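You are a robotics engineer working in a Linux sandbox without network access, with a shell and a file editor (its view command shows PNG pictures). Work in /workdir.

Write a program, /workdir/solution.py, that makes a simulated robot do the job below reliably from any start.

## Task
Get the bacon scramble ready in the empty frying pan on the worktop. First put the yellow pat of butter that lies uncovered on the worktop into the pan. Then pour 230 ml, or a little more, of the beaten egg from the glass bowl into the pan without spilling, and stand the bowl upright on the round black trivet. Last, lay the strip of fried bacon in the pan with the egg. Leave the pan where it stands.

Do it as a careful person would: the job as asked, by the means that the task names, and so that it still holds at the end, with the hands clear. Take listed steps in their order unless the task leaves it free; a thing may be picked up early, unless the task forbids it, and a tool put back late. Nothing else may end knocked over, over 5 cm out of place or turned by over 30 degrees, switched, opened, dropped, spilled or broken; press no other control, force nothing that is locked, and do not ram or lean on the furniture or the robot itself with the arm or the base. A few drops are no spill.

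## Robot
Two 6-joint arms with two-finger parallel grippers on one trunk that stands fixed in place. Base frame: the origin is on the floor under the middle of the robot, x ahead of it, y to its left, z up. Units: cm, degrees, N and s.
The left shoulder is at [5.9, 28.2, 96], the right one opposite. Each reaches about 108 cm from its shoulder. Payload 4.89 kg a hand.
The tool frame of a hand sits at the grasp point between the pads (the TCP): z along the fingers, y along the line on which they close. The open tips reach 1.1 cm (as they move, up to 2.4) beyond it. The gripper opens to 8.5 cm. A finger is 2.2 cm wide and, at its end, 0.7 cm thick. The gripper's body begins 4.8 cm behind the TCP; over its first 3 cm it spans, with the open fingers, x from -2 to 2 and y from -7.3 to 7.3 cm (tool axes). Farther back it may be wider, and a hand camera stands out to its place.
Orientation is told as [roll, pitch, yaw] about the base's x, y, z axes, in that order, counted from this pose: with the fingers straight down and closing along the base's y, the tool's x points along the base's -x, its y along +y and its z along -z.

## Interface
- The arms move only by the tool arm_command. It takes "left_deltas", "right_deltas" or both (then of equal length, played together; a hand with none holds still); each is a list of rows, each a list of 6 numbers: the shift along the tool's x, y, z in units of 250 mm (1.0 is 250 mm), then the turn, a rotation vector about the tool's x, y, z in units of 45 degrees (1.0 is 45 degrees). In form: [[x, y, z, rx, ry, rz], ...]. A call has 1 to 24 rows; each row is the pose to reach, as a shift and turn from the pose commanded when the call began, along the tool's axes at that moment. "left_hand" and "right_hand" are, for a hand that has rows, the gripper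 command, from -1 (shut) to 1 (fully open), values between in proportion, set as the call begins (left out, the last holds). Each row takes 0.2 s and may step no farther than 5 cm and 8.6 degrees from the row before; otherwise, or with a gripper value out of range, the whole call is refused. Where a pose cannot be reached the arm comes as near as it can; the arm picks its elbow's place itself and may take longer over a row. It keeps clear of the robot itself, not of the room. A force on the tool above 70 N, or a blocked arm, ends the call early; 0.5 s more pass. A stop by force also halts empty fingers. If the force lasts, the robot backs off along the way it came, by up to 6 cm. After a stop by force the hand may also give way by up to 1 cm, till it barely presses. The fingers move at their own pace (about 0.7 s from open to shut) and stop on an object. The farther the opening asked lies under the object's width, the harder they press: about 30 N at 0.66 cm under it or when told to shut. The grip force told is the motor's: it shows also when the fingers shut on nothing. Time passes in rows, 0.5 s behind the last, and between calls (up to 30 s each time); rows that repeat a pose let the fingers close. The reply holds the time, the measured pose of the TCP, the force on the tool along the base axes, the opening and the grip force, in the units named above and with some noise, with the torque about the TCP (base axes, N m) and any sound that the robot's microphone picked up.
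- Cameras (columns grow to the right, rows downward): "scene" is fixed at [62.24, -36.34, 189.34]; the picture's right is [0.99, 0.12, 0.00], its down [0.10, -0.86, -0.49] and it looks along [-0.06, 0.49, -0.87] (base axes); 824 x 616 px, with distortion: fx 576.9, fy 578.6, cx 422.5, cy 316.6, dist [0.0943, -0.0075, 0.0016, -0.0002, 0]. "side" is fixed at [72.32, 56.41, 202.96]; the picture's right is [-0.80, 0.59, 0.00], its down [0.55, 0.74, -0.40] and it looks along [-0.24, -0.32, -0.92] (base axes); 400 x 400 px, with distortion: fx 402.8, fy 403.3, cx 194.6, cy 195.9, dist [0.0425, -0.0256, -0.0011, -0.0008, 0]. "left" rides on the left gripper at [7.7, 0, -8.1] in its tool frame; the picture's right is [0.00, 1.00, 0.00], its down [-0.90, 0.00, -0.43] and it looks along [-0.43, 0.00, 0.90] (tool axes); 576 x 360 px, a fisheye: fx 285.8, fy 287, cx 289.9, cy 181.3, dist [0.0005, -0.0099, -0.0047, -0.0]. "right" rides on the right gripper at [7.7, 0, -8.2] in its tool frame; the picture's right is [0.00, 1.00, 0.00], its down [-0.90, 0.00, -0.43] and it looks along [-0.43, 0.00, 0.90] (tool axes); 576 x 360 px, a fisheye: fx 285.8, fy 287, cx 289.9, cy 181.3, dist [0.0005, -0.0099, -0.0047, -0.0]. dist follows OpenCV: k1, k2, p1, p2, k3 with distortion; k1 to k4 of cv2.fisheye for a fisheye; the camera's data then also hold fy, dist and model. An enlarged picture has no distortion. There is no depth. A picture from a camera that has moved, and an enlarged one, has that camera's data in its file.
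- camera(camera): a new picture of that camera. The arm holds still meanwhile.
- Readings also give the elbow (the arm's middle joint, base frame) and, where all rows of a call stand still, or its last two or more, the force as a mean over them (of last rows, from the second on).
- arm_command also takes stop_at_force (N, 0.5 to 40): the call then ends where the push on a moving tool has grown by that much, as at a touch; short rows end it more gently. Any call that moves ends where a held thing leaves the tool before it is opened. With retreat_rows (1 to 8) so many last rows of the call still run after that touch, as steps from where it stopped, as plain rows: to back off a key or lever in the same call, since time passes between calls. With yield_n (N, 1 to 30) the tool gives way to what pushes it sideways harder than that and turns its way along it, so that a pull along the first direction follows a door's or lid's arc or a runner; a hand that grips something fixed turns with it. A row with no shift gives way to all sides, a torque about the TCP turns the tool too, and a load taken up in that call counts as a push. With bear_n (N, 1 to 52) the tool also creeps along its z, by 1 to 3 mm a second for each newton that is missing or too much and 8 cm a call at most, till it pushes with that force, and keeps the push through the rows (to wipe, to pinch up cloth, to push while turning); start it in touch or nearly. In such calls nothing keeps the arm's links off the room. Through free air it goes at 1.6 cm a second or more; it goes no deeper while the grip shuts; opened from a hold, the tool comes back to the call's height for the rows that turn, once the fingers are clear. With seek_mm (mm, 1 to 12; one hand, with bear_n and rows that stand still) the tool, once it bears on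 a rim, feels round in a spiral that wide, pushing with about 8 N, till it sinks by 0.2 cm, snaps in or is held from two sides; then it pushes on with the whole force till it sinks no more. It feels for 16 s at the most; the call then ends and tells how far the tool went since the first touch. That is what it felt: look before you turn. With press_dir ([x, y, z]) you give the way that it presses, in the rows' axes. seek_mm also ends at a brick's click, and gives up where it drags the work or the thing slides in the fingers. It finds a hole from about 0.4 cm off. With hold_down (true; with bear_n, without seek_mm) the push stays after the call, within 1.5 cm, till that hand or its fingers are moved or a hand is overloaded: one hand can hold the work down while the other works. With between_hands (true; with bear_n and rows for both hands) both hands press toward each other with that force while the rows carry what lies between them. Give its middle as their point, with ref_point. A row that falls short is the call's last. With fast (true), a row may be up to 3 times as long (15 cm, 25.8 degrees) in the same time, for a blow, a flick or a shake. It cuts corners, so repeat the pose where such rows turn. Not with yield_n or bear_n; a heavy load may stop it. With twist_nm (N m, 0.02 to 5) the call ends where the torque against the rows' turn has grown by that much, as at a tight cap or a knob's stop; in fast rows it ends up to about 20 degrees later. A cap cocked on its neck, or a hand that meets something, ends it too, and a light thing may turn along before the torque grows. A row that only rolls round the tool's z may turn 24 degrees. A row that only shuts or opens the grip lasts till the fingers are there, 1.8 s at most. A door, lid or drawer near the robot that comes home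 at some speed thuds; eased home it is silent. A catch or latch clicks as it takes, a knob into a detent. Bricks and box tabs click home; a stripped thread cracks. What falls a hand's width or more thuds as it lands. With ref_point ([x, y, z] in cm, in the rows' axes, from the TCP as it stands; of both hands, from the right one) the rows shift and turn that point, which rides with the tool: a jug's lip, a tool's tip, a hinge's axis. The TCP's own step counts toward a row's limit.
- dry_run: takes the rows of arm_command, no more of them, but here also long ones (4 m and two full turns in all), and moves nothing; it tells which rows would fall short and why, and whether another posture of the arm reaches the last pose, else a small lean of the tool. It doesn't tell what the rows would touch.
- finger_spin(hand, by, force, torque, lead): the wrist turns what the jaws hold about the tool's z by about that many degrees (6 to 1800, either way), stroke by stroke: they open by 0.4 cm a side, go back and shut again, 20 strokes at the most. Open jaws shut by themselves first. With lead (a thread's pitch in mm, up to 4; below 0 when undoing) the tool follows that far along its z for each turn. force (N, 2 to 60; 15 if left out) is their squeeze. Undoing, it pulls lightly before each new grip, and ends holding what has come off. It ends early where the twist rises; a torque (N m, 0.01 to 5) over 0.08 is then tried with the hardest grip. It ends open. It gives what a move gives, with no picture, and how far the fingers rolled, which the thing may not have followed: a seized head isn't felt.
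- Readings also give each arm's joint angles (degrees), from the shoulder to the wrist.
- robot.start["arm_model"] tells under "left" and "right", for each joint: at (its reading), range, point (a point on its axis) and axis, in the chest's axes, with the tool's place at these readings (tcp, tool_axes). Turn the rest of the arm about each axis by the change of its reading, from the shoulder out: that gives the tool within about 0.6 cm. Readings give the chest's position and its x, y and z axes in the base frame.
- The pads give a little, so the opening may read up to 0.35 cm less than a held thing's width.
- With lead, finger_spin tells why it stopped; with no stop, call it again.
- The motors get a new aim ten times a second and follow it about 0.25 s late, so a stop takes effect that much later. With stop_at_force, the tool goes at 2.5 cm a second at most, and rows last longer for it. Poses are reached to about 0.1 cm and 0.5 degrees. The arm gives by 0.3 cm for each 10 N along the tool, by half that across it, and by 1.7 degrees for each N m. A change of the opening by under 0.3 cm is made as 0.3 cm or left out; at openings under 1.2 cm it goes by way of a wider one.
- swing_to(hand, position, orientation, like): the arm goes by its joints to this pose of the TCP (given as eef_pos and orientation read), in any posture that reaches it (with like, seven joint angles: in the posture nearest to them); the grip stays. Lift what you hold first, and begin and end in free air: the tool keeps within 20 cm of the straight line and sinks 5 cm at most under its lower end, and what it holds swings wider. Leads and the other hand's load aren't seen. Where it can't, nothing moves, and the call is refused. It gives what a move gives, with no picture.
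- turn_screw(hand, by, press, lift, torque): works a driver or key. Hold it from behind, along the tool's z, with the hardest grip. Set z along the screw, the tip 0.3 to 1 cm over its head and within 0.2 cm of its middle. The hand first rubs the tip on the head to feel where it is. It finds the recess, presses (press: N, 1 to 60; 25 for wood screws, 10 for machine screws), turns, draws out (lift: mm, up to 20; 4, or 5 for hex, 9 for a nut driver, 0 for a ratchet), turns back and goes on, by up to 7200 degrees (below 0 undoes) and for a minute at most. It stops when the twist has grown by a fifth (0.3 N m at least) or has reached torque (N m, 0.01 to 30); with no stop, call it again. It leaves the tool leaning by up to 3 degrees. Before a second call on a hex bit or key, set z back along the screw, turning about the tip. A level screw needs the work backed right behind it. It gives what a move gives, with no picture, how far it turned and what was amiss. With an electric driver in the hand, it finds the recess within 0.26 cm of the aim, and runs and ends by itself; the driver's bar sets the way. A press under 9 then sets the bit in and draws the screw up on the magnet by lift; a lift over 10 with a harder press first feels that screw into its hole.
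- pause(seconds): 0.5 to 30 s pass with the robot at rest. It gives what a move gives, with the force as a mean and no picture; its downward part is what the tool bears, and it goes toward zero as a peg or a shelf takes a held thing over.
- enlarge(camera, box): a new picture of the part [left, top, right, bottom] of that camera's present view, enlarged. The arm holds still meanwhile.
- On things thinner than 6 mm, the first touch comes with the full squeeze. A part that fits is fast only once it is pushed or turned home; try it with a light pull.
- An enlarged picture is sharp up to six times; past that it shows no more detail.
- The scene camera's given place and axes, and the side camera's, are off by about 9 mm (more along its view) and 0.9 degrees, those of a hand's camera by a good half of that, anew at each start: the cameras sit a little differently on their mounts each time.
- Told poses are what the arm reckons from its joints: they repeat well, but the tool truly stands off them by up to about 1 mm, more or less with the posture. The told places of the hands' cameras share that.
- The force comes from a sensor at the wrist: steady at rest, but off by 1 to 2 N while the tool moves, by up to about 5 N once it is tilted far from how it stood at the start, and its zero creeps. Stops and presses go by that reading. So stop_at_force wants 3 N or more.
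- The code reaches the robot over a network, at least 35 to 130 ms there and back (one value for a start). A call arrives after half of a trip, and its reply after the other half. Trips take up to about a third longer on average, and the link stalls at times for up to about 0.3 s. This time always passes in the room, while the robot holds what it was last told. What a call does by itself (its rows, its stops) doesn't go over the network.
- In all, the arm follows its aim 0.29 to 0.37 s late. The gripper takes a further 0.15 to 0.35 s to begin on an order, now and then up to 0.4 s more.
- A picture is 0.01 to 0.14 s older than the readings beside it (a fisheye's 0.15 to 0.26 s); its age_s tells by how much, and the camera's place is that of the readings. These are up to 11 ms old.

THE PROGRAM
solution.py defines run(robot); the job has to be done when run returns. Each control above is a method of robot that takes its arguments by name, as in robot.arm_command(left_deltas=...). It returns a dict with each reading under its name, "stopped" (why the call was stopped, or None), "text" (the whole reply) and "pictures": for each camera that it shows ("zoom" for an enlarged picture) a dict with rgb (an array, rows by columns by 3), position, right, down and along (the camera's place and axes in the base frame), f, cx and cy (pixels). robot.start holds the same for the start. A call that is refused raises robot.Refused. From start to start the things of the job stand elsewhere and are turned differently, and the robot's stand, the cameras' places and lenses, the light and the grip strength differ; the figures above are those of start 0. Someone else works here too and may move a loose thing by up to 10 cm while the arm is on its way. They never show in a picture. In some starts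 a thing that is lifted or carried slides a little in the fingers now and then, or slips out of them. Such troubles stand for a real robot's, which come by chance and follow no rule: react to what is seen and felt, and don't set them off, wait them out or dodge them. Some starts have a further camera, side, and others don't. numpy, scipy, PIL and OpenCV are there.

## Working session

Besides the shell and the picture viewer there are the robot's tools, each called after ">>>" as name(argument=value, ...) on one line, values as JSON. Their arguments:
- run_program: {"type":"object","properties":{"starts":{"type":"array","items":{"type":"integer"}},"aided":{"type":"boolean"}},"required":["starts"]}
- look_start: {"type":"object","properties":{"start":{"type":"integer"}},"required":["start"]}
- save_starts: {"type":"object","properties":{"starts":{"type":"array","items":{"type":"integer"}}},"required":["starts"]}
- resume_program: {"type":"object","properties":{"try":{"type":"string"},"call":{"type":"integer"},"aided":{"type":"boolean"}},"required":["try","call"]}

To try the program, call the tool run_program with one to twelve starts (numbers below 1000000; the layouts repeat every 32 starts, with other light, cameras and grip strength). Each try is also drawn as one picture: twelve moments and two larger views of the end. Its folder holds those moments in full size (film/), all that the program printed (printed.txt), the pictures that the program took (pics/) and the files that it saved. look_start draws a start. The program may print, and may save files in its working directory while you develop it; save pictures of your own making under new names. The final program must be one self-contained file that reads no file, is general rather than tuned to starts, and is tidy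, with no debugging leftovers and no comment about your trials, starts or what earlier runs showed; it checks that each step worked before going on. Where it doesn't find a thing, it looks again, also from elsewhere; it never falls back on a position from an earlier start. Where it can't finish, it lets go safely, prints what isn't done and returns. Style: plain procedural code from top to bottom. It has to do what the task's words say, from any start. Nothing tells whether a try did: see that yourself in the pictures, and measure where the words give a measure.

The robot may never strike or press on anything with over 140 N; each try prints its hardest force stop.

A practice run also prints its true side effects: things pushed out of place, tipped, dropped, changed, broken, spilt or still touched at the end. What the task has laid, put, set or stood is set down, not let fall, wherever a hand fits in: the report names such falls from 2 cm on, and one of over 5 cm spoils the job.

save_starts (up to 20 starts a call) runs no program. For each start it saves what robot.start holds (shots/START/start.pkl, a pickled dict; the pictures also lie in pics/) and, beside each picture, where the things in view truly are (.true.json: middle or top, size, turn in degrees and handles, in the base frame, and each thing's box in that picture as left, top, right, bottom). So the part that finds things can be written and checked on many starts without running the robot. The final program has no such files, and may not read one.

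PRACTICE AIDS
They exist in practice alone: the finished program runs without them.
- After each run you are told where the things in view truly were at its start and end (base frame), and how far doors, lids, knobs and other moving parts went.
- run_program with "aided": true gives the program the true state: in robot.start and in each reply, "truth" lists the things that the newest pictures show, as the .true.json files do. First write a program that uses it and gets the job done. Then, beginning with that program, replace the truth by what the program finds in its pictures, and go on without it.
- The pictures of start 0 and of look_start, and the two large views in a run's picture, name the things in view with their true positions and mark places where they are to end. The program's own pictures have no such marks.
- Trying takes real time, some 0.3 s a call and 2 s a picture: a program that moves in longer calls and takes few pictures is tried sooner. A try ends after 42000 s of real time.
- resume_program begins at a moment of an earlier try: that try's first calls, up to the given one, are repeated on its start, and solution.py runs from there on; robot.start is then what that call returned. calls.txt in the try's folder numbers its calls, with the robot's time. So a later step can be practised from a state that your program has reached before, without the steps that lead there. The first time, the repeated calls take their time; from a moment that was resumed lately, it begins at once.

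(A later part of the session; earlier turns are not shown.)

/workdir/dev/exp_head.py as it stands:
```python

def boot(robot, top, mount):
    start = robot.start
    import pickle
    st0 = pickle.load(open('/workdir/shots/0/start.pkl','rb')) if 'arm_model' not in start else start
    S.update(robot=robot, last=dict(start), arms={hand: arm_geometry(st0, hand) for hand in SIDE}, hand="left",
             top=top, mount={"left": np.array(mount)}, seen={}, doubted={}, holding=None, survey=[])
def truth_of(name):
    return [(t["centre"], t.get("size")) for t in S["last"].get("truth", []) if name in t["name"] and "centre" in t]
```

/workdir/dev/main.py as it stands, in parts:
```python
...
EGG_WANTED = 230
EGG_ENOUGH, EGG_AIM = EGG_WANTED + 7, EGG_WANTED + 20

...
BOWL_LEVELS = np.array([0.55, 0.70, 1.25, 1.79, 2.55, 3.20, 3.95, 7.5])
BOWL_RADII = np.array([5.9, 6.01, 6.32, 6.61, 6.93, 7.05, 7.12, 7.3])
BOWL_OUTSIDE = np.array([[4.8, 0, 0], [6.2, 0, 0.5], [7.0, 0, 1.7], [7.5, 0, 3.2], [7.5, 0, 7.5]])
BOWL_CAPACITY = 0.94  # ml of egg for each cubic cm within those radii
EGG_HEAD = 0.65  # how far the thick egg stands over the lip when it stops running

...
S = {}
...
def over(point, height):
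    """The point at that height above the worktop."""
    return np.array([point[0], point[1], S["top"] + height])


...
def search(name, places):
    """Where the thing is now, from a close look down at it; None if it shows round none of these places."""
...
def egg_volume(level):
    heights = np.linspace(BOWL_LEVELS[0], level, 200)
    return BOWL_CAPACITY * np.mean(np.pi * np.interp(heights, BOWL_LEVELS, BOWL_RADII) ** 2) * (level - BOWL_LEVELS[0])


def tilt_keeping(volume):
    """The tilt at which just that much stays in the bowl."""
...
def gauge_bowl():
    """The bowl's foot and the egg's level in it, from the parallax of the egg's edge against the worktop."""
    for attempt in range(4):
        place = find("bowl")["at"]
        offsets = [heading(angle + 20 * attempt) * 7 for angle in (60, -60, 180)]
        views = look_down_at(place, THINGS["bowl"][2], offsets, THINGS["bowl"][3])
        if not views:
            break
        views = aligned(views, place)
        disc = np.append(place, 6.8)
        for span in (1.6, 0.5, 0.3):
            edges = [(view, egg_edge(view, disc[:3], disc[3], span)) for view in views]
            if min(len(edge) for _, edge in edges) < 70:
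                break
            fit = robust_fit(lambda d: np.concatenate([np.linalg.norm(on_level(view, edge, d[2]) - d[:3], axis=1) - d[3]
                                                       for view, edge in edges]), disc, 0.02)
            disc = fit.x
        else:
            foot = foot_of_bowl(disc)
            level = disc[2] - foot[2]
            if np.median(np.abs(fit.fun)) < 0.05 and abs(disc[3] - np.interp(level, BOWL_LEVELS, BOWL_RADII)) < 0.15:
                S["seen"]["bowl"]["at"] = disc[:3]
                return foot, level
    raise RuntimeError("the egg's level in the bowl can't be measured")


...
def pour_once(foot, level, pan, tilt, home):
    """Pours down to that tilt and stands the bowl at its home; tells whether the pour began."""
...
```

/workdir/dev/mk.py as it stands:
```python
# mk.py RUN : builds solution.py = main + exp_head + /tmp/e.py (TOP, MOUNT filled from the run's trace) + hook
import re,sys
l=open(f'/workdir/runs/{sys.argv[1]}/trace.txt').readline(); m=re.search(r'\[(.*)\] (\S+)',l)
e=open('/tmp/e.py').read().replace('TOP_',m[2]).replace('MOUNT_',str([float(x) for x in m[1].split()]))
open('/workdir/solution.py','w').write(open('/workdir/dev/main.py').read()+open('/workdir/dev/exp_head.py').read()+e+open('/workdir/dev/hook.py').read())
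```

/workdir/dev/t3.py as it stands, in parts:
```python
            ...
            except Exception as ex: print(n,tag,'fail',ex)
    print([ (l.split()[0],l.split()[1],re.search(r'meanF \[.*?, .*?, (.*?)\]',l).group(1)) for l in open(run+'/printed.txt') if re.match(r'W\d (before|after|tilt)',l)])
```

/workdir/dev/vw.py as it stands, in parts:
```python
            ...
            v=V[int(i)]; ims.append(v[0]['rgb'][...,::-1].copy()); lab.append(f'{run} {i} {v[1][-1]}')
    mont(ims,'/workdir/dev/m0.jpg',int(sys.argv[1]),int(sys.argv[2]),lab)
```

>>> resume_program(try="029_start31", call=89)

```text
start 31: the program ran to its end; ended at 247 s after 71 calls; force stops 0; side effects: spilled 244 ml or g; something was spilt; picture: runs/037_start31/film.png
truly, at the start (base frame, cm): pat of butter middle [48.0, 0.0, 91.7]; pan top [62.1, 37.7, 91.4], turned 89.0 degrees; glass mixing bowl middle [72.0, 13.0, 94.8], turned -101.0 degrees; frying pan middle [62.3, 47.2, 95.2], turned 89.0 degrees; trivet top [43.1, -14.1, 92.8], turned 64.0 degrees; strip of fried bacon middle [46.6, 8.4, 91.3], turned -146.0 degrees; trivet middle [43.1, -14.1, 91.9], turned 64.0 degrees; toaster browning dial middle [76.7, 48.5, 94.8], turned to 100.0 degrees (shut 0.0, open 250.0)
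truly, at the end (base frame, cm): pat of butter middle [62.0, 42.8, 92.1]; pan top [62.1, 37.7, 91.4], turned 89.0 degrees; glass mixing bowl middle [72.0, 13.0, 94.8], turned -99.0 degrees; frying pan middle [62.3, 47.2, 95.2], turned 89.0 degrees; trivet top [43.1, -14.1, 92.8], turned 64.0 degrees; strip of fried bacon middle [46.6, 8.4, 91.3], turned -146.0 degrees; whisk middle [70.0, -4.9, 93.0], turned 159.0 degrees; ramekin middle [93.2, 1.0, 93.3], turned -90.0 degrees; trivet middle [43.1, -14.1, 91.9], turned 64.0 degrees; egg carton lid middle [96.5, 23.0, 96.9], turned to -0.0 degrees (shut 0.0, open 150.0); egg carton middle [96.5, 23.0, 92.7], turned -90.0 degrees; top drawer middle [64.1, 40.0, 77.6], slid to 0.0 (shut 0.0, open 63.0); slice of thick bread middle [69.5, -26.0, 93.8]; toaster browning dial middle [76.7, 48.5, 94.8], turned to 100.0 degrees (shut 0.0, open 250.0); dish cloth middle [46.0, -70.3, 91.1], its own corners [[33.9, -60.8, 91.1], [36.0, -81.2, 91.1], [56.7, -79.2, 91.5], [54.6, -58.9, 91.1]], 100% lying open; salt shaker middle [102.5, 6.5, 95.4], turned -90.0 degrees
truly, parts that move: toaster browning dial turns from 0 (shut) to 250 (open) degrees: 100 at the start, 100 to 100 on the way, 100 at the end; top drawer slides from 0 (shut) to 630 (open) mm: 0 at the start, 0 to 0 on the way, 0 at the end; toaster lever slides from 0 (shut) to 76 (open) mm: -0 at the start, -0 to -0 on the way, -0 at the end; egg carton lid turns from 0 (shut) to 150 (open) degrees: -0 at the start, -0 to -0 on the way, -0 at the end; second drawer slides from 0 (shut) to 630 (open) mm: 0 at the start, 0 to 0 on the way, 0 at the end; range oven dial turns from 0 (shut) to 260 (open) degrees: 0 at the start, 0 to 0 on the way, 0 at the end; toaster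 cancel button slides from 0 (shut) to 2 (open) mm: -0 at the start, -0 to -0 on the way, -0 at the end
by camera 347 -> 96 = 250 ml
```

```bash
cd /workdir; head -18 runs/021_start22/trace.txt | cut -c1-80;  awk '$2>160 && $2<184' runs/021_start22/calls.txt | tr '\n' ';'; echo;  head -18 runs/021_start23/trace.txt | cut -c1-80;  awk '$2>118 && $2<134' runs/021_start23/calls.txt | tr '\n' ';'
```

```text
31 calib left [ 0.33 -0.32 -0.01 -0.22  0.11  0.21] 90.94
42 find bowl [77.97 10.08] s 0.99 a 0 err  #4
77 calib right [ 0.12  0.28 -0.56  0.26  0.73 -0.26] 90.94
84 find trivet [ 52.12 -40.62] s 0.41 a 0 err  #9
91 find bacon [49.63 11.3 ] s 0.98 a 75 err  #10
105 find pan [68.   35.12] s 0.69 a 0 err  #11
110 find butter [58.09  0.04] s 0.78 a 5 err  #12
115 there butter True #13
119 feel True 93.08 0.9
150 pinch butter True 3.31 2.2
158 under pan True #14
162 feel False 93.88 -0.2
171 find pan [68.   35.12] s 0.68 a 0 err  #15
174 find butter [68.01 38.48] s 0.69 a 81 err  #16
183 find bowl [78.03 10.14] s 0.97 a 0 err  #17
191 gauge [78.05 10.06 90.94] 4.03 494 err 
201 find pan [68.   35.25] s 0.68 a 0 err  #21
201 plan ('left', -70, -70)
83 160.6 s arm_command;84 162.5 s arm_command;85 163.9 s arm_command;86 166.2 s arm_command;87 168.0 s arm_command;88 169.7 s arm_command;89 170.8 s pause;90 170.8 s camera;91 172.5 s arm_command;92 173.6 s pause;93 173.6 s camera;94 177.6 s arm_command;95 181.6 s arm_command;96 182.6 s pause;97 182.7 s camera;
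30 calib left [0.51 0.08 0.4  0.46 0.28 0.6 ] 91.2
41 find bowl [77.88  9.94] s 1. a 0 err  #4
52 find trivet [ 56.25 -25.  ] s 0.47 a 0 err  #5
58 find bacon [59.58 10.58] s 0.96 a 9 err  #6
62 find pan [68.62 38.5 ] s 0.77 a 0 err  #7
67 find butter [58.04 -0.02] s 0.82 a -84 err  #8
72 there butter True #9
76 feel True 93.23 1.3
103 pinch butter True 3.33 1.5
111 under pan True #10
115 feel False 94.03 0.8
123 find pan [68.62 38.5 ] s 0.72 a 0 err  #11
126 find butter [68.56 41.98] s 0.6 a -81 err  #12
135 find bowl [78. 10.] s 0.99 a 0 err  #13
144 gauge [77.94  9.93 91.2 ] 3.82 460 err 
155 find pan [68.62 38.5 ] s 0.71 a 0 err  #17
155 plan ('left', -70, -70)
161 there bowl True #18
67 118.8 s arm_command;68 120.4 s arm_command;69 121.9 s arm_command;70 123.0 s pause;71 123.1 s camera;72 124.6 s arm_command;73 125.7 s pause;74 125.8 s camera;75 129.7 s arm_command;76 133.6 s arm_command;
```

```bash
cd /workdir; cat > /tmp/e.py <<'EOF'
def run(robot):
    global rim_in_place
    boot(robot, TOP_, MOUNT_)
    S["seen"].update(trivet={"at":over((52.1,-40.6),1.8)}, bowl={"at":over((78,10),3)}, pan={"at":over((68,35),4.8)})
    rim_in_place=lambda n: True
    foot,level=gauge_bowl(); v0=egg_volume(level)
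    pour_once(foot,level,over((60,-3),4.8),tilt_keeping(v0-EGG_AIM),foot)
    try:
        foot,l1=gauge_bowl(); print("by camera %.0f -> %.0f = %.0f ml"%(v0,egg_volume(l1),v0-egg_volume(l1)), level, l1)
    except RuntimeError as e: print(v0,e)
EOF
python3 dev/mk.py 021_start22
```

```text
(no output)
```

>>> resume_program(try="021_start22", call=93)

```text
start 22: the program ran to its end; ended at 287 s after 77 calls; force stops 0; side effects: spilled 246 ml or g; something was spilt; picture: runs/038_start22/film.png
truly, at the start (base frame, cm): pat of butter middle [58.0, 0.0, 91.7]; pan top [68.0, 35.0, 91.4], turned 90.0 degrees; glass mixing bowl middle [78.0, 10.0, 94.8], turned -90.0 degrees; frying pan middle [68.0, 44.5, 95.2], turned 90.0 degrees; trivet top [52.1, -40.5, 92.8], turned 104.0 degrees; strip of fried bacon middle [49.5, 11.3, 91.3], turned -100.0 degrees
truly, at the end (base frame, cm): pat of butter middle [68.0, 38.6, 93.1]; pan top [68.0, 35.0, 91.4], turned 90.0 degrees; glass mixing bowl middle [78.0, 9.9, 94.8], turned -91.0 degrees; frying pan middle [68.0, 44.5, 95.2], turned 90.0 degrees; trivet top [52.1, -40.5, 92.8], turned 104.0 degrees; strip of fried bacon middle [49.5, 11.3, 91.3], turned -100.0 degrees; whisk middle [80.0, -4.9, 93.0], turned 159.0 degrees; ramekin middle [103.2, 1.0, 93.3], turned -90.0 degrees; slice of thick bread middle [79.5, -26.0, 93.8]; egg carton lid middle [106.5, 23.0, 96.9], turned to -0.0 degrees (shut 0.0, open 150.0); top drawer middle [74.1, 40.0, 77.6], slid to 0.0 (shut 0.0, open 63.0); egg carton middle [106.5, 23.0, 92.7], turned -90.0 degrees; bread board middle [80.0, -32.0, 91.8], turned -90.0 degrees; pepper mill middle [112.0, -1.0, 100.0], turned -90.0 degrees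; toaster browning dial middle [86.7, 48.5, 94.8], turned to 100.0 degrees (shut 0.0, open 250.0); salt shaker middle [112.5, 6.5, 95.4], turned -90.0 degrees
truly, parts that move: toaster browning dial turns from 0 (shut) to 250 (open) degrees: 100 at the start, 100 to 100 on the way, 100 at the end; top drawer slides from 0 (shut) to 630 (open) mm: 0 at the start, 0 to 0 on the way, 0 at the end; egg carton lid turns from 0 (shut) to 150 (open) degrees: -0 at the start, -0 to -0 on the way, -0 at the end; toaster lever slides from 0 (shut) to 76 (open) mm: -0 at the start, -0 to -0 on the way, -0 at the end; second drawer slides from 0 (shut) to 630 (open) mm: 0 at the start, 0 to 0 on the way, 0 at the end; range oven dial turns from 0 (shut) to 260 (open) degrees: 0 at the start, 0 to 0 on the way, 0 at the end; toaster cancel button slides from 0 (shut) to 2 (open) mm: -0 at the start, -0 to -0 on the way, -0 at the end
by camera 465 -> 223 = 242 ml 4.035179592852813 2.377306687149087
```

```bash
cd /workdir/dev; cat > /tmp/fit.py <<'EOF'
import sys,re,glob,numpy as np
sys.path.insert(0,'/workdir/dev')
import main as m
from scipy import optimize
D=[]
for f in sorted(glob.glob('/workdir/runs/*/trace.txt')):
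    L=open(f).read().split('\n'); t=None; slid=False
    for l in L:
        if ' slid ' in l and not l.split()[2].startswith('0.0'): slid=True
        if ' gauge ' in l:
            lv=float(l.split(']')[1].split()[0])
            if t is not None and not slid: D.append((t,lv,f.split('/')[3]))
            t=None; slid=False
        k=re.search(r'poured True tilt (\S+)',l)
        if k: t=float(k[1])
D=[d for d in D if d[2][:3] in('021','029','015','031','037','038','036')]
print(len(D)); print([(round(t,1),l,n[:3]) for t,l,n in sorted(D)])
m.BOWL_CAPACITY=1
R0=m.BOWL_RADII.copy()
for R in (R0,np.array([5.4,5.5,5.85,6.2,6.65,6.9,7.07,7.3]),np.array([5.3,5.4,5.8,6.2,6.65,6.92,7.1,7.3]),np.array([4.9,5.1,5.7,6.2,6.68,6.92,7.1,7.3])):
    m.BOWL_RADII=R
    print(R,[round(m.egg_volume(a)-m.egg_volume(b)-v) for a,b,v in((3.74,2.09,236),(3.24,1.41,244),(4.035,2.377,246))], 'full',m.egg_volume(3.24),m.egg_volume(4.03))
    def res(h):
        m.EGG_HEAD=h[0]
        return [m.tilt_keeping(m.egg_volume(l))-t for t,l,n in sorted(D)]
    r=optimize.least_squares(res,[0.65],loss='soft_l1',f_scale=0.3); print(r.x,np.round(r.fun,1))
EOF
python3 /tmp/fit.py
```

```text
18
[(47.9, 2.38, '038'), (48.1, 2.31, '021'), (48.2, 2.3, '015'), (49.0, 2.23, '031'), (49.7, 2.19, '021'), (50.8, 2.1, '015'), (51.1, 2.07, '029'), (51.1, 2.09, '036'), (51.2, 2.06, '021'), (52.8, 1.96, '021'), (52.9, 1.96, '015'), (55.0, 1.8, '029'), (57.2, 1.68, '015'), (57.6, 1.66, '021'), (57.6, 1.65, '015'), (57.8, 1.66, '021'), (58.1, 1.65, '029'), (58.9, 1.6, '029')]
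[5.9  6.01 6.32 6.61 6.93 7.05 7.12 7.3 ] [16, 22, 11] full 368.73428483094375 493.43614417386203
[0.60197772] [-1.3 -0.6 -0.5 -0.3 -0.5 -0.2 -0.  -0.4  0.   0.  -0.1  0.5  0.4  0.4
  0.6  0.2  0.1  0.3]
[5.4  5.5  5.85 6.2  6.65 6.9  7.07 7.3 ] [1, -2, 0] full 329.5731748854397 451.051315006761
[0.52930563] [-1.  -0.3 -0.2 -0.1 -0.3 -0.   0.1 -0.2  0.2  0.1 -0.1  0.4  0.2  0.2
  0.4 -0.  -0.1 -0. ]
[5.3  5.4  5.8  6.2  6.65 6.92 7.1  7.3 ] [2, -2, 1] full 327.41184748670753 449.77983968874724
[0.50152301] [-1.1 -0.4 -0.3 -0.1 -0.3 -0.1  0.1 -0.2  0.2  0.1 -0.1  0.4  0.3  0.2
  0.4  0.  -0.1  0. ]
[4.9  5.1  5.7  6.2  6.68 6.92 7.1  7.3 ] [3, -1, 1] full 321.75391945256456 444.0964124635612
[0.45305082] [-1.3 -0.5 -0.4 -0.2 -0.4 -0.1  0.  -0.3  0.1  0.1 -0.1  0.5  0.4  0.3
  0.5  0.1  0.   0.2]
```

```bash
cd /workdir; cp dev/main_v4.py dev/main.py; cat > /tmp/ed.py <<'EOF'
p='/workdir/dev/main.py'
s=open(p).read()
def rep(a,b):
    global s
    assert s.count(a)==1,(s.count(a),a)
    s=s.replace(a,b)
rep('''EGG_WANTED + 7, EGG_WANTED + 20''','''EGG_WANTED + 5, EGG_WANTED + 18''')
rep('''BOWL_RADII = np.array([5.9, 6.01, 6.32, 6.61, 6.93, 7.05, 7.12, 7.3])
''','''BOWL_RADII = np.array([5.4, 5.5, 5.85, 6.2, 6.65, 6.9, 7.07, 7.3])  # the room inside, at those levels
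EGG_RADII = np.array([5.9, 6.01, 6.32, 6.61, 6.93, 7.05, 7.12, 7.3])  # how wide the egg's surface looks there
''')
rep("EGG_HEAD = 0.65 ","EGG_HEAD = 0.53 ")
rep("abs(disc[3] - np.interp(level, BOWL_LEVELS, BOWL_RADII))","abs(disc[3] - np.interp(level, BOWL_LEVELS, EGG_RADII))")
open(p,'w').write(s)
EOF
python3 /tmp/ed.py; grep -n "BOWL_RADII\|EGG_RADII" dev/main.py | cut -c1-140; cd dev; python3 -c "
import main as m
for l in (3.2,3.24,3.5,3.8,4.03):
    v=m.egg_volume(l); print(l, v, m.tilt_keeping(v-m.EGG_AIM), m.tilt_keeping(v)-8)
"; cp main.py main_v5.py; cp main.py ../solution.py
```

```text
19:BOWL_RADII = np.array([5.4, 5.5, 5.85, 6.2, 6.65, 6.9, 7.07, 7.3])  # the room inside, at those levels
20:EGG_RADII = np.array([5.9, 6.01, 6.32, 6.61, 6.93, 7.05, 7.12, 7.3])  # how wide the egg's surface looks there
840:    return np.mean(np.pi * np.interp(heights, BOWL_LEVELS, BOWL_RADII) ** 2) * (level - BOWL_LEVELS[0])
847:    radii = np.interp(heights, BOWL_LEVELS, BOWL_RADII)
848:    shore = np.clip(((heights - BOWL_HEIGHT) / np.tan(tilts) + BOWL_RADII[-1] - EGG_HEAD / np.sin(tilts)) / radii, -1, 1)
897:            if np.median(np.abs(fit.fun)) < 0.05 and abs(disc[3] - np.interp(level, BOWL_LEVELS, EGG_RADII)) < 0.15:
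3.2 323.5856015608938 64.72430297718402 29.697125064471166
3.24 329.5731748854397 63.57541858014362 29.313549556117813
3.5 368.8766912266251 57.075040520223176 26.941250355170794
3.8 415.0610288778323 51.08635719221202 24.431750998130873
4.03 451.051315006761 47.25717454571408 22.61111631770259
```

>>> run_program(starts=[112,113,114,115,116,117,118,119,120,121,122,127])

```text
start 112: the program ran to its end; ended at 464 s after 300 calls; force stops 0; side effects: none; picture: runs/039_start112/film.png
truly, at the start (base frame, cm): pat of butter middle [58.0, -5.0, 91.7]; pan top [71.5, 35.8, 91.4], turned 93.0 degrees; glass mixing bowl middle [78.0, 5.0, 94.8], turned -90.0 degrees; frying pan middle [71.1, 45.3, 95.2], turned 93.0 degrees; trivet top [51.1, -19.4, 92.8], turned -8.0 degrees; strip of fried bacon middle [46.5, 8.9, 91.3], turned 64.0 degrees; trivet middle [51.1, -19.4, 91.9], turned -8.0 degrees
truly, at the end (base frame, cm): pat of butter middle [71.5, 39.8, 93.1]; pan top [71.5, 35.8, 91.4], turned 93.0 degrees; glass mixing bowl middle [51.1, -19.6, 96.6], turned -91.0 degrees; frying pan middle [71.1, 45.3, 95.2], turned 93.0 degrees; trivet top [51.1, -19.4, 92.8], turned -8.0 degrees; strip of fried bacon middle [71.5, 32.2, 91.7], turned 6.0 degrees
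truly, parts that move: toaster browning dial turns from 0 (shut) to 250 (open) degrees: 100 at the start, 100 to 100 on the way, 100 at the end; top drawer slides from 0 (shut) to 630 (open) mm: 0 at the start, 0 to 0 on the way, 0 at the end; toaster lever slides from 0 (shut) to 76 (open) mm: -0 at the start, -0 to -0 on the way, -0 at the end; egg carton lid turns from 0 (shut) to 150 (open) degrees: -0 at the start, -0 to -0 on the way, -0 at the end; toaster cancel button slides from 0 (shut) to 2 (open) mm: -0 at the start, -0 to -0 on the way, -0 at the end; second drawer slides from 0 (shut) to 630 (open) mm: 0 at the start, 0 to 0 on the way, 0 at the end; range oven dial turns from 0 (shut) to 260 (open) degrees: 0 at the start, 0 to 0 on the way, 0 at the end
Done: put the butter in the pan
Egg poured: 245 ml
Done: pour the egg
Done: stand the bowl on the trivet
Done: lay the bacon in the pan

start 113: the program ran to its end; ended at 467 s after 290 calls; force stops 0; side effects: none; picture: runs/039_start113/film.png
truly, at the start (base frame, cm): pat of butter middle [58.0, 5.0, 91.7]; pan top [68.0, 40.0, 91.4], turned 90.0 degrees; glass mixing bowl middle [74.0, 16.7, 94.8], turned -179.0 degrees; frying pan middle [68.0, 49.5, 95.2], turned 90.0 degrees; trivet top [53.8, -29.7, 92.8], turned 145.0 degrees; strip of fried bacon middle [48.3, 13.7, 91.3], turned 90.0 degrees; trivet middle [53.8, -29.7, 91.9], turned 145.0 degrees
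truly, at the end (base frame, cm): pat of butter middle [67.9, 43.6, 93.1]; pan top [68.0, 40.0, 91.4], turned 90.0 degrees; glass mixing bowl middle [53.7, -29.9, 96.6], turned 173.0 degrees; frying pan middle [68.0, 49.5, 95.2], turned 90.0 degrees; trivet top [53.8, -29.7, 92.8], turned 145.0 degrees; strip of fried bacon middle [67.8, 36.0, 91.7], turned 5.0 degrees
truly, parts that move: toaster browning dial turns from 0 (shut) to 250 (open) degrees: 100 at the start, 100 to 100 on the way, 100 at the end; top drawer slides from 0 (shut) to 630 (open) mm: 0 at the start, 0 to 0 on the way, 0 at the end; toaster cancel button slides from 0 (shut) to 2 (open) mm: -0 at the start, -0 to -0 on the way, -0 at the end; egg carton lid turns from 0 (shut) to 150 (open) degrees: -0 at the start, -0 to -0 on the way, -0 at the end; toaster lever slides from 0 (shut) to 76 (open) mm: -0 at the start, -0 to -0 on the way, -0 at the end; second drawer slides from 0 (shut) to 630 (open) mm: 0 at the start, 0 to 0 on the way, 0 at the end; range oven dial turns from 0 (shut) to 260 (open) degrees: 0 at the start, 0 to 0 on the way, 0 at the end
Done: put the butter in the pan
Egg poured: 245 ml
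Done: pour the egg
Done: stand the bowl on the trivet
Done: lay the bacon in the pan

start 114: the program ran to its end; ended at 441 s after 290 calls; force stops 0; side effects: none; picture: runs/039_start114/film.png
truly, at the start (base frame, cm): pat of butter middle [53.0, 5.0, 91.7]; pan top [63.0, 40.0, 91.4], turned 90.0 degrees; glass mixing bowl middle [73.0, 15.0, 94.8], turned -90.0 degrees; frying pan middle [63.0, 49.5, 95.2], turned 90.0 degrees; trivet top [46.1, -30.1, 92.8], turned -28.0 degrees; strip of fried bacon middle [41.5, 15.0, 91.3], turned -95.0 degrees; trivet middle [46.1, -30.1, 91.9], turned -28.0 degrees
truly, at the end (base frame, cm): pat of butter middle [63.0, 43.5, 93.2]; pan top [63.0, 40.0, 91.4], turned 90.0 degrees; glass mixing bowl middle [46.0, -30.3, 96.6], turned -91.0 degrees; frying pan middle [63.0, 49.5, 95.2], turned 90.0 degrees; trivet top [46.1, -30.1, 92.8], turned -28.0 degrees; strip of fried bacon middle [63.1, 35.9, 91.7], turned -174.0 degrees; dish cloth middle [51.0, -65.4, 91.1], its own corners [[38.9, -55.8, 91.1], [41.0, -76.2, 91.1], [61.7, -74.2, 91.5], [59.6, -53.9, 91.1]], 100% lying open
truly, parts that move: toaster browning dial turns from 0 (shut) to 250 (open) degrees: 100 at the start, 100 to 100 on the way, 100 at the end; top drawer slides from 0 (shut) to 630 (open) mm: 0 at the start, 0 to 0 on the way, 0 at the end; toaster cancel button slides from 0 (shut) to 2 (open) mm: -0 at the start, -0 to -0 on the way, -0 at the end; toaster lever slides from 0 (shut) to 76 (open) mm: -0 at the start, -0 to -0 on the way, -0 at the end; egg carton lid turns from 0 (shut) to 150 (open) degrees: -0 at the start, -0 to -0 on the way, -0 at the end; second drawer slides from 0 (shut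) to 630 (open) mm: 0 at the start, 0 to 0 on the way, 0 at the end; range oven dial turns from 0 (shut) to 260 (open) degrees: 0 at the start, 0 to 0 on the way, 0 at the end
Done: put the butter in the pan
Egg poured: 244 ml
Done: pour the egg
Done: stand the bowl on the trivet
Done: lay the bacon in the pan

start 115: the program ran to its end; ended at 590 s after 367 calls; force stops 0; side effects: none; picture: runs/039_start115/film.png
truly, at the start (base frame, cm): pat of butter middle [53.0, -5.0, 91.7]; pan top [63.3, 35.1, 91.4], turned 85.0 degrees; glass mixing bowl middle [67.6, 8.0, 94.8], turned 170.0 degrees; frying pan middle [64.2, 44.6, 95.2], turned 85.0 degrees; trivet top [46.3, -43.4, 92.8], turned -21.0 degrees; strip of fried bacon middle [48.0, 9.5, 91.3], turned -161.0 degrees
truly, at the end (base frame, cm): pat of butter middle [63.3, 40.1, 92.1]; pan top [63.3, 35.1, 91.4], turned 85.0 degrees; glass mixing bowl middle [46.3, -43.8, 96.6], turned 173.0 degrees; frying pan middle [64.2, 44.6, 95.2], turned 85.0 degrees; trivet top [46.3, -43.4, 92.8], turned -21.0 degrees; strip of fried bacon middle [63.5, 32.7, 91.7], turned -173.0 degrees; dish cloth middle [51.0, -75.3, 91.1], its own corners [[38.9, -65.8, 91.1], [41.0, -86.2, 91.1], [61.7, -84.2, 91.5], [59.6, -63.9, 91.1]], 100% lying open; range oven dial middle [42.2, 73.5, 85.3], turned to 0.0 degrees (shut 0.0, open 260.0); trivet middle [46.3, -43.4, 91.9], turned -21.0 degrees
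truly, parts that move: toaster browning dial turns from 0 (shut) to 250 (open) degrees: 100 at the start, 100 to 100 on the way, 100 at the end; toaster cancel button slides from 0 (shut) to 2 (open) mm: -0 at the start, -0 to -0 on the way, -0 at the end; top drawer slides from 0 (shut) to 630 (open) mm: 0 at the start, 0 to 0 on the way, 0 at the end; toaster lever slides from 0 (shut) to 76 (open) mm: -0 at the start, -0 to -0 on the way, -0 at the end; egg carton lid turns from 0 (shut) to 150 (open) degrees: -0 at the start, -0 to -0 on the way, -0 at the end; range oven dial turns from 0 (shut) to 260 (open) degrees: 0 at the start, 0 to 0 on the way, 0 at the end
Done: put the butter in the pan
Egg poured: 244 ml
Done: pour the egg
Done: stand the bowl on the trivet
Done: lay the bacon in the pan

start 116: the program ran to its end; ended at 471 s after 297 calls; force stops 0; side effects: none; picture: runs/039_start116/film.png
truly, at the start (base frame, cm): pat of butter middle [53.0, 5.0, 91.7]; pan top [63.0, 40.0, 91.4], turned 90.0 degrees; glass mixing bowl middle [85.7, 26.2, 94.8], turned -91.0 degrees; frying pan middle [63.0, 49.6, 95.2], turned 90.0 degrees; trivet top [49.0, -13.2, 92.8], turned -76.0 degrees; strip of fried bacon middle [43.4, 5.8, 91.3], turned -46.0 degrees; trivet middle [49.0, -13.2, 91.9], turned -76.0 degrees
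truly, at the end (base frame, cm): pat of butter middle [63.1, 45.4, 92.1]; pan top [63.0, 40.0, 91.4], turned 90.0 degrees; glass mixing bowl middle [49.0, -13.3, 96.6], turned -93.0 degrees; frying pan middle [63.0, 49.6, 95.2], turned 90.0 degrees; trivet top [49.0, -13.2, 92.8], turned -76.0 degrees; strip of fried bacon middle [63.1, 37.9, 91.7], turned 5.0 degrees; dish cloth middle [51.0, -65.3, 91.1], its own corners [[38.9, -55.8, 91.1], [41.0, -76.2, 91.1], [61.7, -74.2, 91.5], [59.6, -53.9, 91.1]], 100% lying open
truly, parts that move: toaster browning dial turns from 0 (shut) to 250 (open) degrees: 100 at the start, 100 to 100 on the way, 100 at the end; top drawer slides from 0 (shut) to 630 (open) mm: 0 at the start, 0 to 0 on the way, 0 at the end; toaster lever slides from 0 (shut) to 76 (open) mm: -0 at the start, -0 to -0 on the way, -0 at the end; toaster cancel button slides from 0 (shut) to 2 (open) mm: -0 at the start, -0 to -0 on the way, -0 at the end; egg carton lid turns from 0 (shut) to 150 (open) degrees: -0 at the start, -0 to -0 on the way, -0 at the end; second drawer slides from 0 (shut) to 630 (open) mm: 0 at the start, 0 to 0 on the way, 0 at the end; range oven dial turns from 0 (shut) to 260 (open) degrees: 0 at the start, 0 to 0 on the way, 0 at the end; left base cupboard door turns from 0 (shut) to 108 (open) degrees: 0 at the start, 0 to 0 on the way, 0 at the end
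Done: put the butter in the pan
Egg poured: 242 ml
Done: pour the egg
Done: stand the bowl on the trivet
Done: lay the bacon in the pan

start 117: the program ran to its end; ended at 446 s after 291 calls; force stops 0; side effects: none; picture: runs/039_start117/film.png
truly, at the start (base frame, cm): pat of butter middle [53.0, -5.0, 91.7]; pan top [63.0, 30.0, 91.4], turned 90.0 degrees; glass mixing bowl middle [73.0, 5.0, 94.8], turned -90.0 degrees; frying pan middle [63.0, 39.5, 95.2], turned 90.0 degrees; trivet top [44.4, -21.9, 92.8], turned 10.0 degrees; strip of fried bacon middle [54.3, 1.4, 91.3], turned -174.0 degrees; trivet middle [44.4, -21.9, 91.9], turned 10.0 degrees; toaster browning dial middle [81.7, 43.5, 94.8], turned to 100.0 degrees (shut 0.0, open 250.0)
truly, at the end (base frame, cm): pat of butter middle [63.2, 35.0, 92.1]; pan top [63.0, 30.0, 91.4], turned 90.0 degrees; glass mixing bowl middle [44.4, -22.0, 96.6], turned -91.0 degrees; frying pan middle [63.0, 39.5, 95.2], turned 90.0 degrees; trivet top [44.4, -21.9, 92.8], turned 10.0 degrees; strip of fried bacon middle [63.0, 27.6, 91.7], turned -174.0 degrees; dish cloth middle [51.0, -75.4, 91.1], its own corners [[38.9, -65.8, 91.1], [41.0, -86.2, 91.1], [61.7, -84.2, 91.5], [59.6, -63.9, 91.1]], 100% lying open; range oven dial middle [42.2, 73.5, 85.3], turned to 0.0 degrees (shut 0.0, open 260.0)
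truly, parts that move: toaster browning dial turns from 0 (shut) to 250 (open) degrees: 100 at the start, 100 to 100 on the way, 100 at the end; toaster cancel button slides from 0 (shut) to 2 (open) mm: -0 at the start, -0 to -0 on the way, -0 at the end; top drawer slides from 0 (shut) to 630 (open) mm: 0 at the start, 0 to 0 on the way, 0 at the end; toaster lever slides from 0 (shut) to 76 (open) mm: -0 at the start, -0 to -0 on the way, -0 at the end; egg carton lid turns from 0 (shut) to 150 (open) degrees: -0 at the start, -0 to -0 on the way, -0 at the end; second drawer slides from 0 (shut) to 630 (open) mm: 0 at the start, 0 to 0 on the way, 0 at the end; range oven dial turns from 0 (shut) to 260 (open) degrees: 0 at the start, 0 to 0 on the way, 0 at the end
Done: put the butter in the pan
Egg poured: 250 ml
Done: pour the egg
Done: stand the bowl on the trivet
Done: lay the bacon in the pan

start 118: the program ran to its end; ended at 511 s after 315 calls; force stops 0; side effects: none; picture: runs/039_start118/film.png
truly, at the start (base frame, cm): pat of butter middle [58.0, 0.0, 91.7]; pan top [68.0, 35.0, 91.4], turned 90.0 degrees; glass mixing bowl middle [78.0, 10.0, 94.8], turned -90.0 degrees; frying pan middle [68.0, 44.6, 95.2], turned 90.0 degrees; trivet top [52.1, -40.5, 92.8], turned 104.0 degrees; strip of fried bacon middle [49.5, 11.3, 91.3], turned -100.0 degrees; trivet middle [52.1, -40.5, 91.9], turned 104.0 degrees
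truly, at the end (base frame, cm): pat of butter middle [68.0, 42.1, 93.1]; pan top [68.0, 35.0, 91.4], turned 90.0 degrees; glass mixing bowl middle [52.1, -40.8, 96.6], turned -94.0 degrees; frying pan middle [68.0, 44.6, 95.2], turned 90.0 degrees; trivet top [52.1, -40.5, 92.8], turned 104.0 degrees; strip of fried bacon middle [68.1, 34.7, 91.7], turned -174.0 degrees
truly, parts that move: toaster browning dial turns from 0 (shut) to 250 (open) degrees: 100 at the start, 100 to 100 on the way, 100 at the end; top drawer slides from 0 (shut) to 630 (open) mm: 0 at the start, 0 to 0 on the way, 0 at the end; egg carton lid turns from 0 (shut) to 150 (open) degrees: -0 at the start, -0 to -0 on the way, -0 at the end; toaster cancel button slides from 0 (shut) to 2 (open) mm: -0 at the start, -0 to -0 on the way, -0 at the end; toaster lever slides from 0 (shut) to 76 (open) mm: -0 at the start, -0 to -0 on the way, -0 at the end; range oven dial turns from 0 (shut) to 260 (open) degrees: 0 at the start, 0 to 0 on the way, 0 at the end
Done: put the butter in the pan
Egg poured: 245 ml
Done: pour the egg
Done: stand the bowl on the trivet
Done: lay the bacon in the pan

start 119: the program ran to its end; ended at 451 s after 290 calls; force stops 0; side effects: none; picture: runs/039_start119/film.png
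truly, at the start (base frame, cm): pat of butter middle [58.0, 0.0, 91.7]; pan top [68.6, 38.5, 91.4], turned 83.0 degrees; glass mixing bowl middle [78.0, 10.0, 94.8], turned -90.0 degrees; frying pan middle [69.8, 48.0, 95.2], turned 83.0 degrees; trivet top [56.2, -24.9, 92.8], turned -11.0 degrees; strip of fried bacon middle [59.4, 10.6, 91.3], turned 13.0 degrees; trivet middle [56.2, -24.9, 91.9], turned -11.0 degrees
truly, at the end (base frame, cm): pat of butter middle [68.6, 41.9, 93.1]; pan top [68.6, 38.5, 91.4], turned 83.0 degrees; glass mixing bowl middle [56.2, -25.0, 96.6], turned -90.0 degrees; frying pan middle [69.8, 48.0, 95.2], turned 83.0 degrees; trivet top [56.2, -24.9, 92.8], turned -11.0 degrees; strip of fried bacon middle [68.5, 34.1, 91.7], turned 5.0 degrees
truly, parts that move: toaster browning dial turns from 0 (shut) to 250 (open) degrees: 100 at the start, 100 to 100 on the way, 100 at the end; top drawer slides from 0 (shut) to 630 (open) mm: 0 at the start, 0 to 0 on the way, 0 at the end; toaster cancel button slides from 0 (shut) to 2 (open) mm: -0 at the start, -0 to -0 on the way, -0 at the end; egg carton lid turns from 0 (shut) to 150 (open) degrees: -0 at the start, -0 to -0 on the way, -0 at the end; toaster lever slides from 0 (shut) to 76 (open) mm: -0 at the start, -0 to -0 on the way, -0 at the end; second drawer slides from 0 (shut) to 630 (open) mm: 0 at the start, 0 to 0 on the way, 0 at the end; range oven dial turns from 0 (shut) to 260 (open) degrees: 0 at the start, 0 to 0 on the way, 0 at the end
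Done: put the butter in the pan
Egg poured: 239 ml
Done: pour the egg
Done: stand the bowl on the trivet
Done: lay the bacon in the pan

start 120: the program ran to its end; ended at 526 s after 315 calls; force stops 0; side effects: none; picture: runs/039_start120/film.png
truly, at the start (base frame, cm): pat of butter middle [58.0, -5.0, 91.7]; pan top [60.2, 29.8, 91.4], turned 102.0 degrees; glass mixing bowl middle [86.0, 15.8, 94.8], turned -173.0 degrees; frying pan middle [58.2, 39.1, 95.2], turned 102.0 degrees; trivet top [56.3, -34.7, 92.8], turned -91.0 degrees; strip of fried bacon middle [50.2, 4.4, 91.3], turned -153.0 degrees
truly, at the end (base frame, cm): pat of butter middle [60.3, 36.7, 93.1]; pan top [60.2, 29.8, 91.4], turned 102.0 degrees; glass mixing bowl middle [56.4, -35.0, 96.6], turned -175.0 degrees; frying pan middle [58.2, 39.1, 95.2], turned 102.0 degrees; trivet top [56.3, -34.7, 92.8], turned -91.0 degrees; strip of fried bacon middle [60.5, 29.3, 91.7], turned -174.0 degrees
truly, parts that move: toaster browning dial turns from 0 (shut) to 250 (open) degrees: 100 at the start, 100 to 100 on the way, 100 at the end; top drawer slides from 0 (shut) to 630 (open) mm: 0 at the start, 0 to 0 on the way, 0 at the end; toaster cancel button slides from 0 (shut) to 2 (open) mm: -0 at the start, -0 to -0 on the way, -0 at the end; toaster lever slides from 0 (shut) to 76 (open) mm: -0 at the start, -0 to -0 on the way, -0 at the end; egg carton lid turns from 0 (shut) to 150 (open) degrees: -0 at the start, -0 to -0 on the way, -0 at the end; second drawer slides from 0 (shut) to 630 (open) mm: 0 at the start, 0 to 0 on the way, 0 at the end; range oven dial turns from 0 (shut) to 260 (open) degrees: 0 at the start, 0 to 0 on the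 way, 0 at the end
Done: put the butter in the pan
Egg poured: 250 ml
Done: pour the egg
Done: stand the bowl on the trivet
Done: lay the bacon in the pan

start 121: the program ran to its end; ended at 551 s after 322 calls; force stops 0; side effects: none; picture: runs/039_start121/film.png
truly, at the start (base frame, cm): pat of butter middle [53.0, -5.0, 91.7]; pan top [63.0, 30.0, 91.4], turned 90.0 degrees; glass mixing bowl middle [73.2, 7.0, 94.8], turned 90.0 degrees; frying pan middle [63.0, 39.6, 95.2], turned 90.0 degrees; trivet top [47.2, -40.4, 92.8], turned -71.0 degrees; strip of fried bacon middle [40.1, -9.4, 91.3], turned 79.0 degrees; trivet middle [47.2, -40.4, 91.9], turned -71.0 degrees
truly, at the end (base frame, cm): pat of butter middle [63.1, 36.8, 93.1]; pan top [63.0, 30.0, 91.4], turned 90.0 degrees; glass mixing bowl middle [46.9, -40.8, 96.6], turned 90.0 degrees; frying pan middle [63.0, 39.6, 95.2], turned 90.0 degrees; trivet top [47.2, -40.4, 92.8], turned -71.0 degrees; strip of fried bacon middle [63.0, 29.4, 91.7], turned 5.0 degrees; range oven dial middle [42.2, 73.5, 85.3], turned to 0.0 degrees (shut 0.0, open 260.0); dish cloth middle [51.0, -75.3, 91.1], its own corners [[38.9, -65.8, 91.1], [41.0, -86.2, 91.1], [61.7, -84.2, 91.5], [59.6, -63.9, 91.1]], 100% lying open
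truly, parts that move: toaster browning dial turns from 0 (shut) to 250 (open) degrees: 100 at the start, 100 to 100 on the way, 100 at the end; toaster cancel button slides from 0 (shut) to 2 (open) mm: -0 at the start, -0 to -0 on the way, -0 at the end; top drawer slides from 0 (shut) to 630 (open) mm: 0 at the start, 0 to 0 on the way, 0 at the end; toaster lever slides from 0 (shut) to 76 (open) mm: -0 at the start, -0 to -0 on the way, -0 at the end; egg carton lid turns from 0 (shut) to 150 (open) degrees: -0 at the start, -0 to -0 on the way, -0 at the end; second drawer slides from 0 (shut) to 630 (open) mm: 0 at the start, 0 to 0 on the way, 0 at the end; range oven dial turns from 0 (shut) to 260 (open) degrees: 0 at the start, 0 to 0 on the way, 0 at the end
Done: put the butter in the pan
Egg poured: 249 ml
Done: pour the egg
Done: stand the bowl on the trivet
Done: lay the bacon in the pan

start 122: the program ran to its end; ended at 490 s after 303 calls; force stops 0; side effects: none; picture: runs/039_start122/film.png
truly, at the start (base frame, cm): pat of butter middle [58.0, 5.0, 91.7]; pan top [68.0, 40.0, 91.4], turned 90.0 degrees; glass mixing bowl middle [72.3, 17.4, 94.8], turned 94.0 degrees; frying pan middle [68.0, 49.5, 95.2], turned 90.0 degrees; trivet top [49.2, -14.1, 92.8], turned 91.0 degrees; strip of fried bacon middle [48.9, 7.8, 91.3], turned 78.0 degrees; trivet middle [49.2, -14.1, 91.9], turned 91.0 degrees
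truly, at the end (base frame, cm): pat of butter middle [68.0, 45.6, 92.1]; pan top [68.0, 40.0, 91.4], turned 90.0 degrees; glass mixing bowl middle [49.3, -14.4, 96.6], turned 74.0 degrees; frying pan middle [68.0, 49.5, 95.2], turned 90.0 degrees; trivet top [49.2, -14.1, 92.8], turned 91.0 degrees; strip of fried bacon middle [68.0, 38.0, 91.7], turned 6.0 degrees
truly, parts that move: toaster browning dial turns from 0 (shut) to 250 (open) degrees: 100 at the start, 100 to 100 on the way, 100 at the end; top drawer slides from 0 (shut) to 630 (open) mm: 0 at the start, 0 to 0 on the way, 0 at the end; toaster cancel button slides from 0 (shut) to 2 (open) mm: -0 at the start, -0 to -0 on the way, -0 at the end; egg carton lid turns from 0 (shut) to 150 (open) degrees: -0 at the start, -0 to -0 on the way, -0 at the end; toaster lever slides from 0 (shut) to 76 (open) mm: -0 at the start, -0 to -0 on the way, -0 at the end; second drawer slides from 0 (shut) to 630 (open) mm: 0 at the start, 0 to 0 on the way, 0 at the end; range oven dial turns from 0 (shut) to 260 (open) degrees: 0 at the start, 0 to 0 on the way, 0 at the end; left base cupboard door turns from 0 (shut) to 108 (open) degrees: 0 at the start, 0 to 0 on the way, 0 at the end
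Done: put the butter in the pan
Egg poured: 248 ml
Done: pour the egg
Done: stand the bowl on the trivet
Done: lay the bacon in the pan

start 127: the program ran to its end; ended at 454 s after 296 calls; force stops 0; side effects: none; picture: runs/039_start127/film.png
truly, at the start (base frame, cm): pat of butter middle [48.0, 0.0, 91.7]; pan top [62.1, 37.7, 91.4], turned 89.0 degrees; glass mixing bowl middle [72.0, 13.0, 94.8], turned -101.0 degrees; frying pan middle [62.3, 47.2, 95.2], turned 89.0 degrees; trivet top [43.1, -14.1, 92.8], turned 64.0 degrees; strip of fried bacon middle [46.6, 8.4, 91.3], turned -146.0 degrees; trivet middle [43.1, -14.1, 91.9], turned 64.0 degrees; whisk middle [70.0, -4.9, 93.0], turned 159.0 degrees
truly, at the end (base frame, cm): pat of butter middle [62.1, 44.6, 93.1]; pan top [62.1, 37.7, 91.4], turned 89.0 degrees; glass mixing bowl middle [43.3, -14.3, 96.6], turned -97.0 degrees; frying pan middle [62.3, 47.2, 95.2], turned 89.0 degrees; trivet top [43.1, -14.1, 92.8], turned 64.0 degrees; strip of fried bacon middle [62.0, 37.4, 91.7], turned -174.0 degrees; dish cloth middle [46.0, -70.4, 91.1], its own corners [[33.9, -60.8, 91.1], [36.0, -81.2, 91.1], [56.7, -79.2, 91.5], [54.6, -58.9, 91.1]], 100% lying open; range oven dial middle [37.3, 78.5, 85.3], turned to 0.0 degrees (shut 0.0, open 260.0)
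truly, parts that move: toaster browning dial turns from 0 (shut) to 250 (open) degrees: 100 at the start, 100 to 100 on the way, 100 at the end; toaster cancel button slides from 0 (shut) to 2 (open) mm: -0 at the start, -0 to -0 on the way, -0 at the end; top drawer slides from 0 (shut) to 630 (open) mm: 0 at the start, 0 to 0 on the way, 0 at the end; toaster lever slides from 0 (shut) to 76 (open) mm: -0 at the start, -0 to -0 on the way, -0 at the end; egg carton lid turns from 0 (shut) to 150 (open) degrees: -0 at the start, -0 to -0 on the way, -0 at the end; second drawer slides from 0 (shut) to 630 (open) mm: 0 at the start, 0 to 0 on the way, 0 at the end; range oven dial turns from 0 (shut) to 260 (open) degrees: 0 at the start, 0 to 0 on the way, 0 at the end
Done: put the butter in the pan
Egg poured: 247 ml
Done: pour the egg
Done: stand the bowl on the trivet
Done: lay the bacon in the pan
```

```bash
cd /workdir; cmp solution.py dev/main.py && echo same; python3 - <<'EOF'
import cv2,glob,numpy as np
ims=[]
for d in sorted(glob.glob('runs/039_start*')):
    im=cv2.imread(d+'/film.png')[600:,50:590]
    im=cv2.resize(im,(480,int(480*im.shape[0]/im.shape[1])))
    cv2.putText(im,d[-3:],(5,25),0,0.9,(0,0,255),2); ims.append(im)
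    calls=open(d+'/calls.txt').read()
    print(d, 'camera',calls.count('camera'), '|', open(d+'/printed.txt').read().replace('\n','; ')[:150])
cv2.imwrite('dev/m0.jpg',np.vstack([np.hstack(ims[i:i+4]) for i in (0,4,8)]),[1,88])
EOF
```

```text
same
runs/039_start112 camera 56 | Done: put the butter in the pan; Egg poured: 245 ml; Done: pour the egg; Done: stand the bowl on the trivet; Done: lay the bacon in the pan; 
runs/039_start113 camera 56 | Done: put the butter in the pan; Egg poured: 245 ml; Done: pour the egg; Done: stand the bowl on the trivet; Done: lay the bacon in the pan; 
runs/039_start114 camera 57 | Done: put the butter in the pan; Egg poured: 244 ml; Done: pour the egg; Done: stand the bowl on the trivet; Done: lay the bacon in the pan; 
runs/039_start115 camera 72 | Done: put the butter in the pan; Egg poured: 244 ml; Done: pour the egg; Done: stand the bowl on the trivet; Done: lay the bacon in the pan; 
runs/039_start116 camera 56 | Done: put the butter in the pan; Egg poured: 242 ml; Done: pour the egg; Done: stand the bowl on the trivet; Done: lay the bacon in the pan; 
runs/039_start117 camera 56 | Done: put the butter in the pan; Egg poured: 250 ml; Done: pour the egg; Done: stand the bowl on the trivet; Done: lay the bacon in the pan; 
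runs/039_start118 camera 60 | Done: put the butter in the pan; Egg poured: 245 ml; Done: pour the egg; Done: stand the bowl on the trivet; Done: lay the bacon in the pan; 
runs/039_start119 camera 56 | Done: put the butter in the pan; Egg poured: 239 ml; Done: pour the egg; Done: stand the bowl on the trivet; Done: lay the bacon in the pan; 
runs/039_start120 camera 60 | Done: put the butter in the pan; Egg poured: 250 ml; Done: pour the egg; Done: stand the bowl on the trivet; Done: lay the bacon in the pan; 
runs/039_start121 camera 61 | Done: put the butter in the pan; Egg poured: 249 ml; Done: pour the egg; Done: stand the bowl on the trivet; Done: lay the bacon in the pan; 
runs/039_start122 camera 56 | Done: put the butter in the pan; Egg poured: 248 ml; Done: pour the egg; Done: stand the bowl on the trivet; Done: lay the bacon in the pan; 
runs/039_start127 camera 57 | Done: put the butter in the pan; Egg poured: 247 ml; Done: pour the egg; Done: stand the bowl on the trivet; Done: lay the bacon in the pan; 
```

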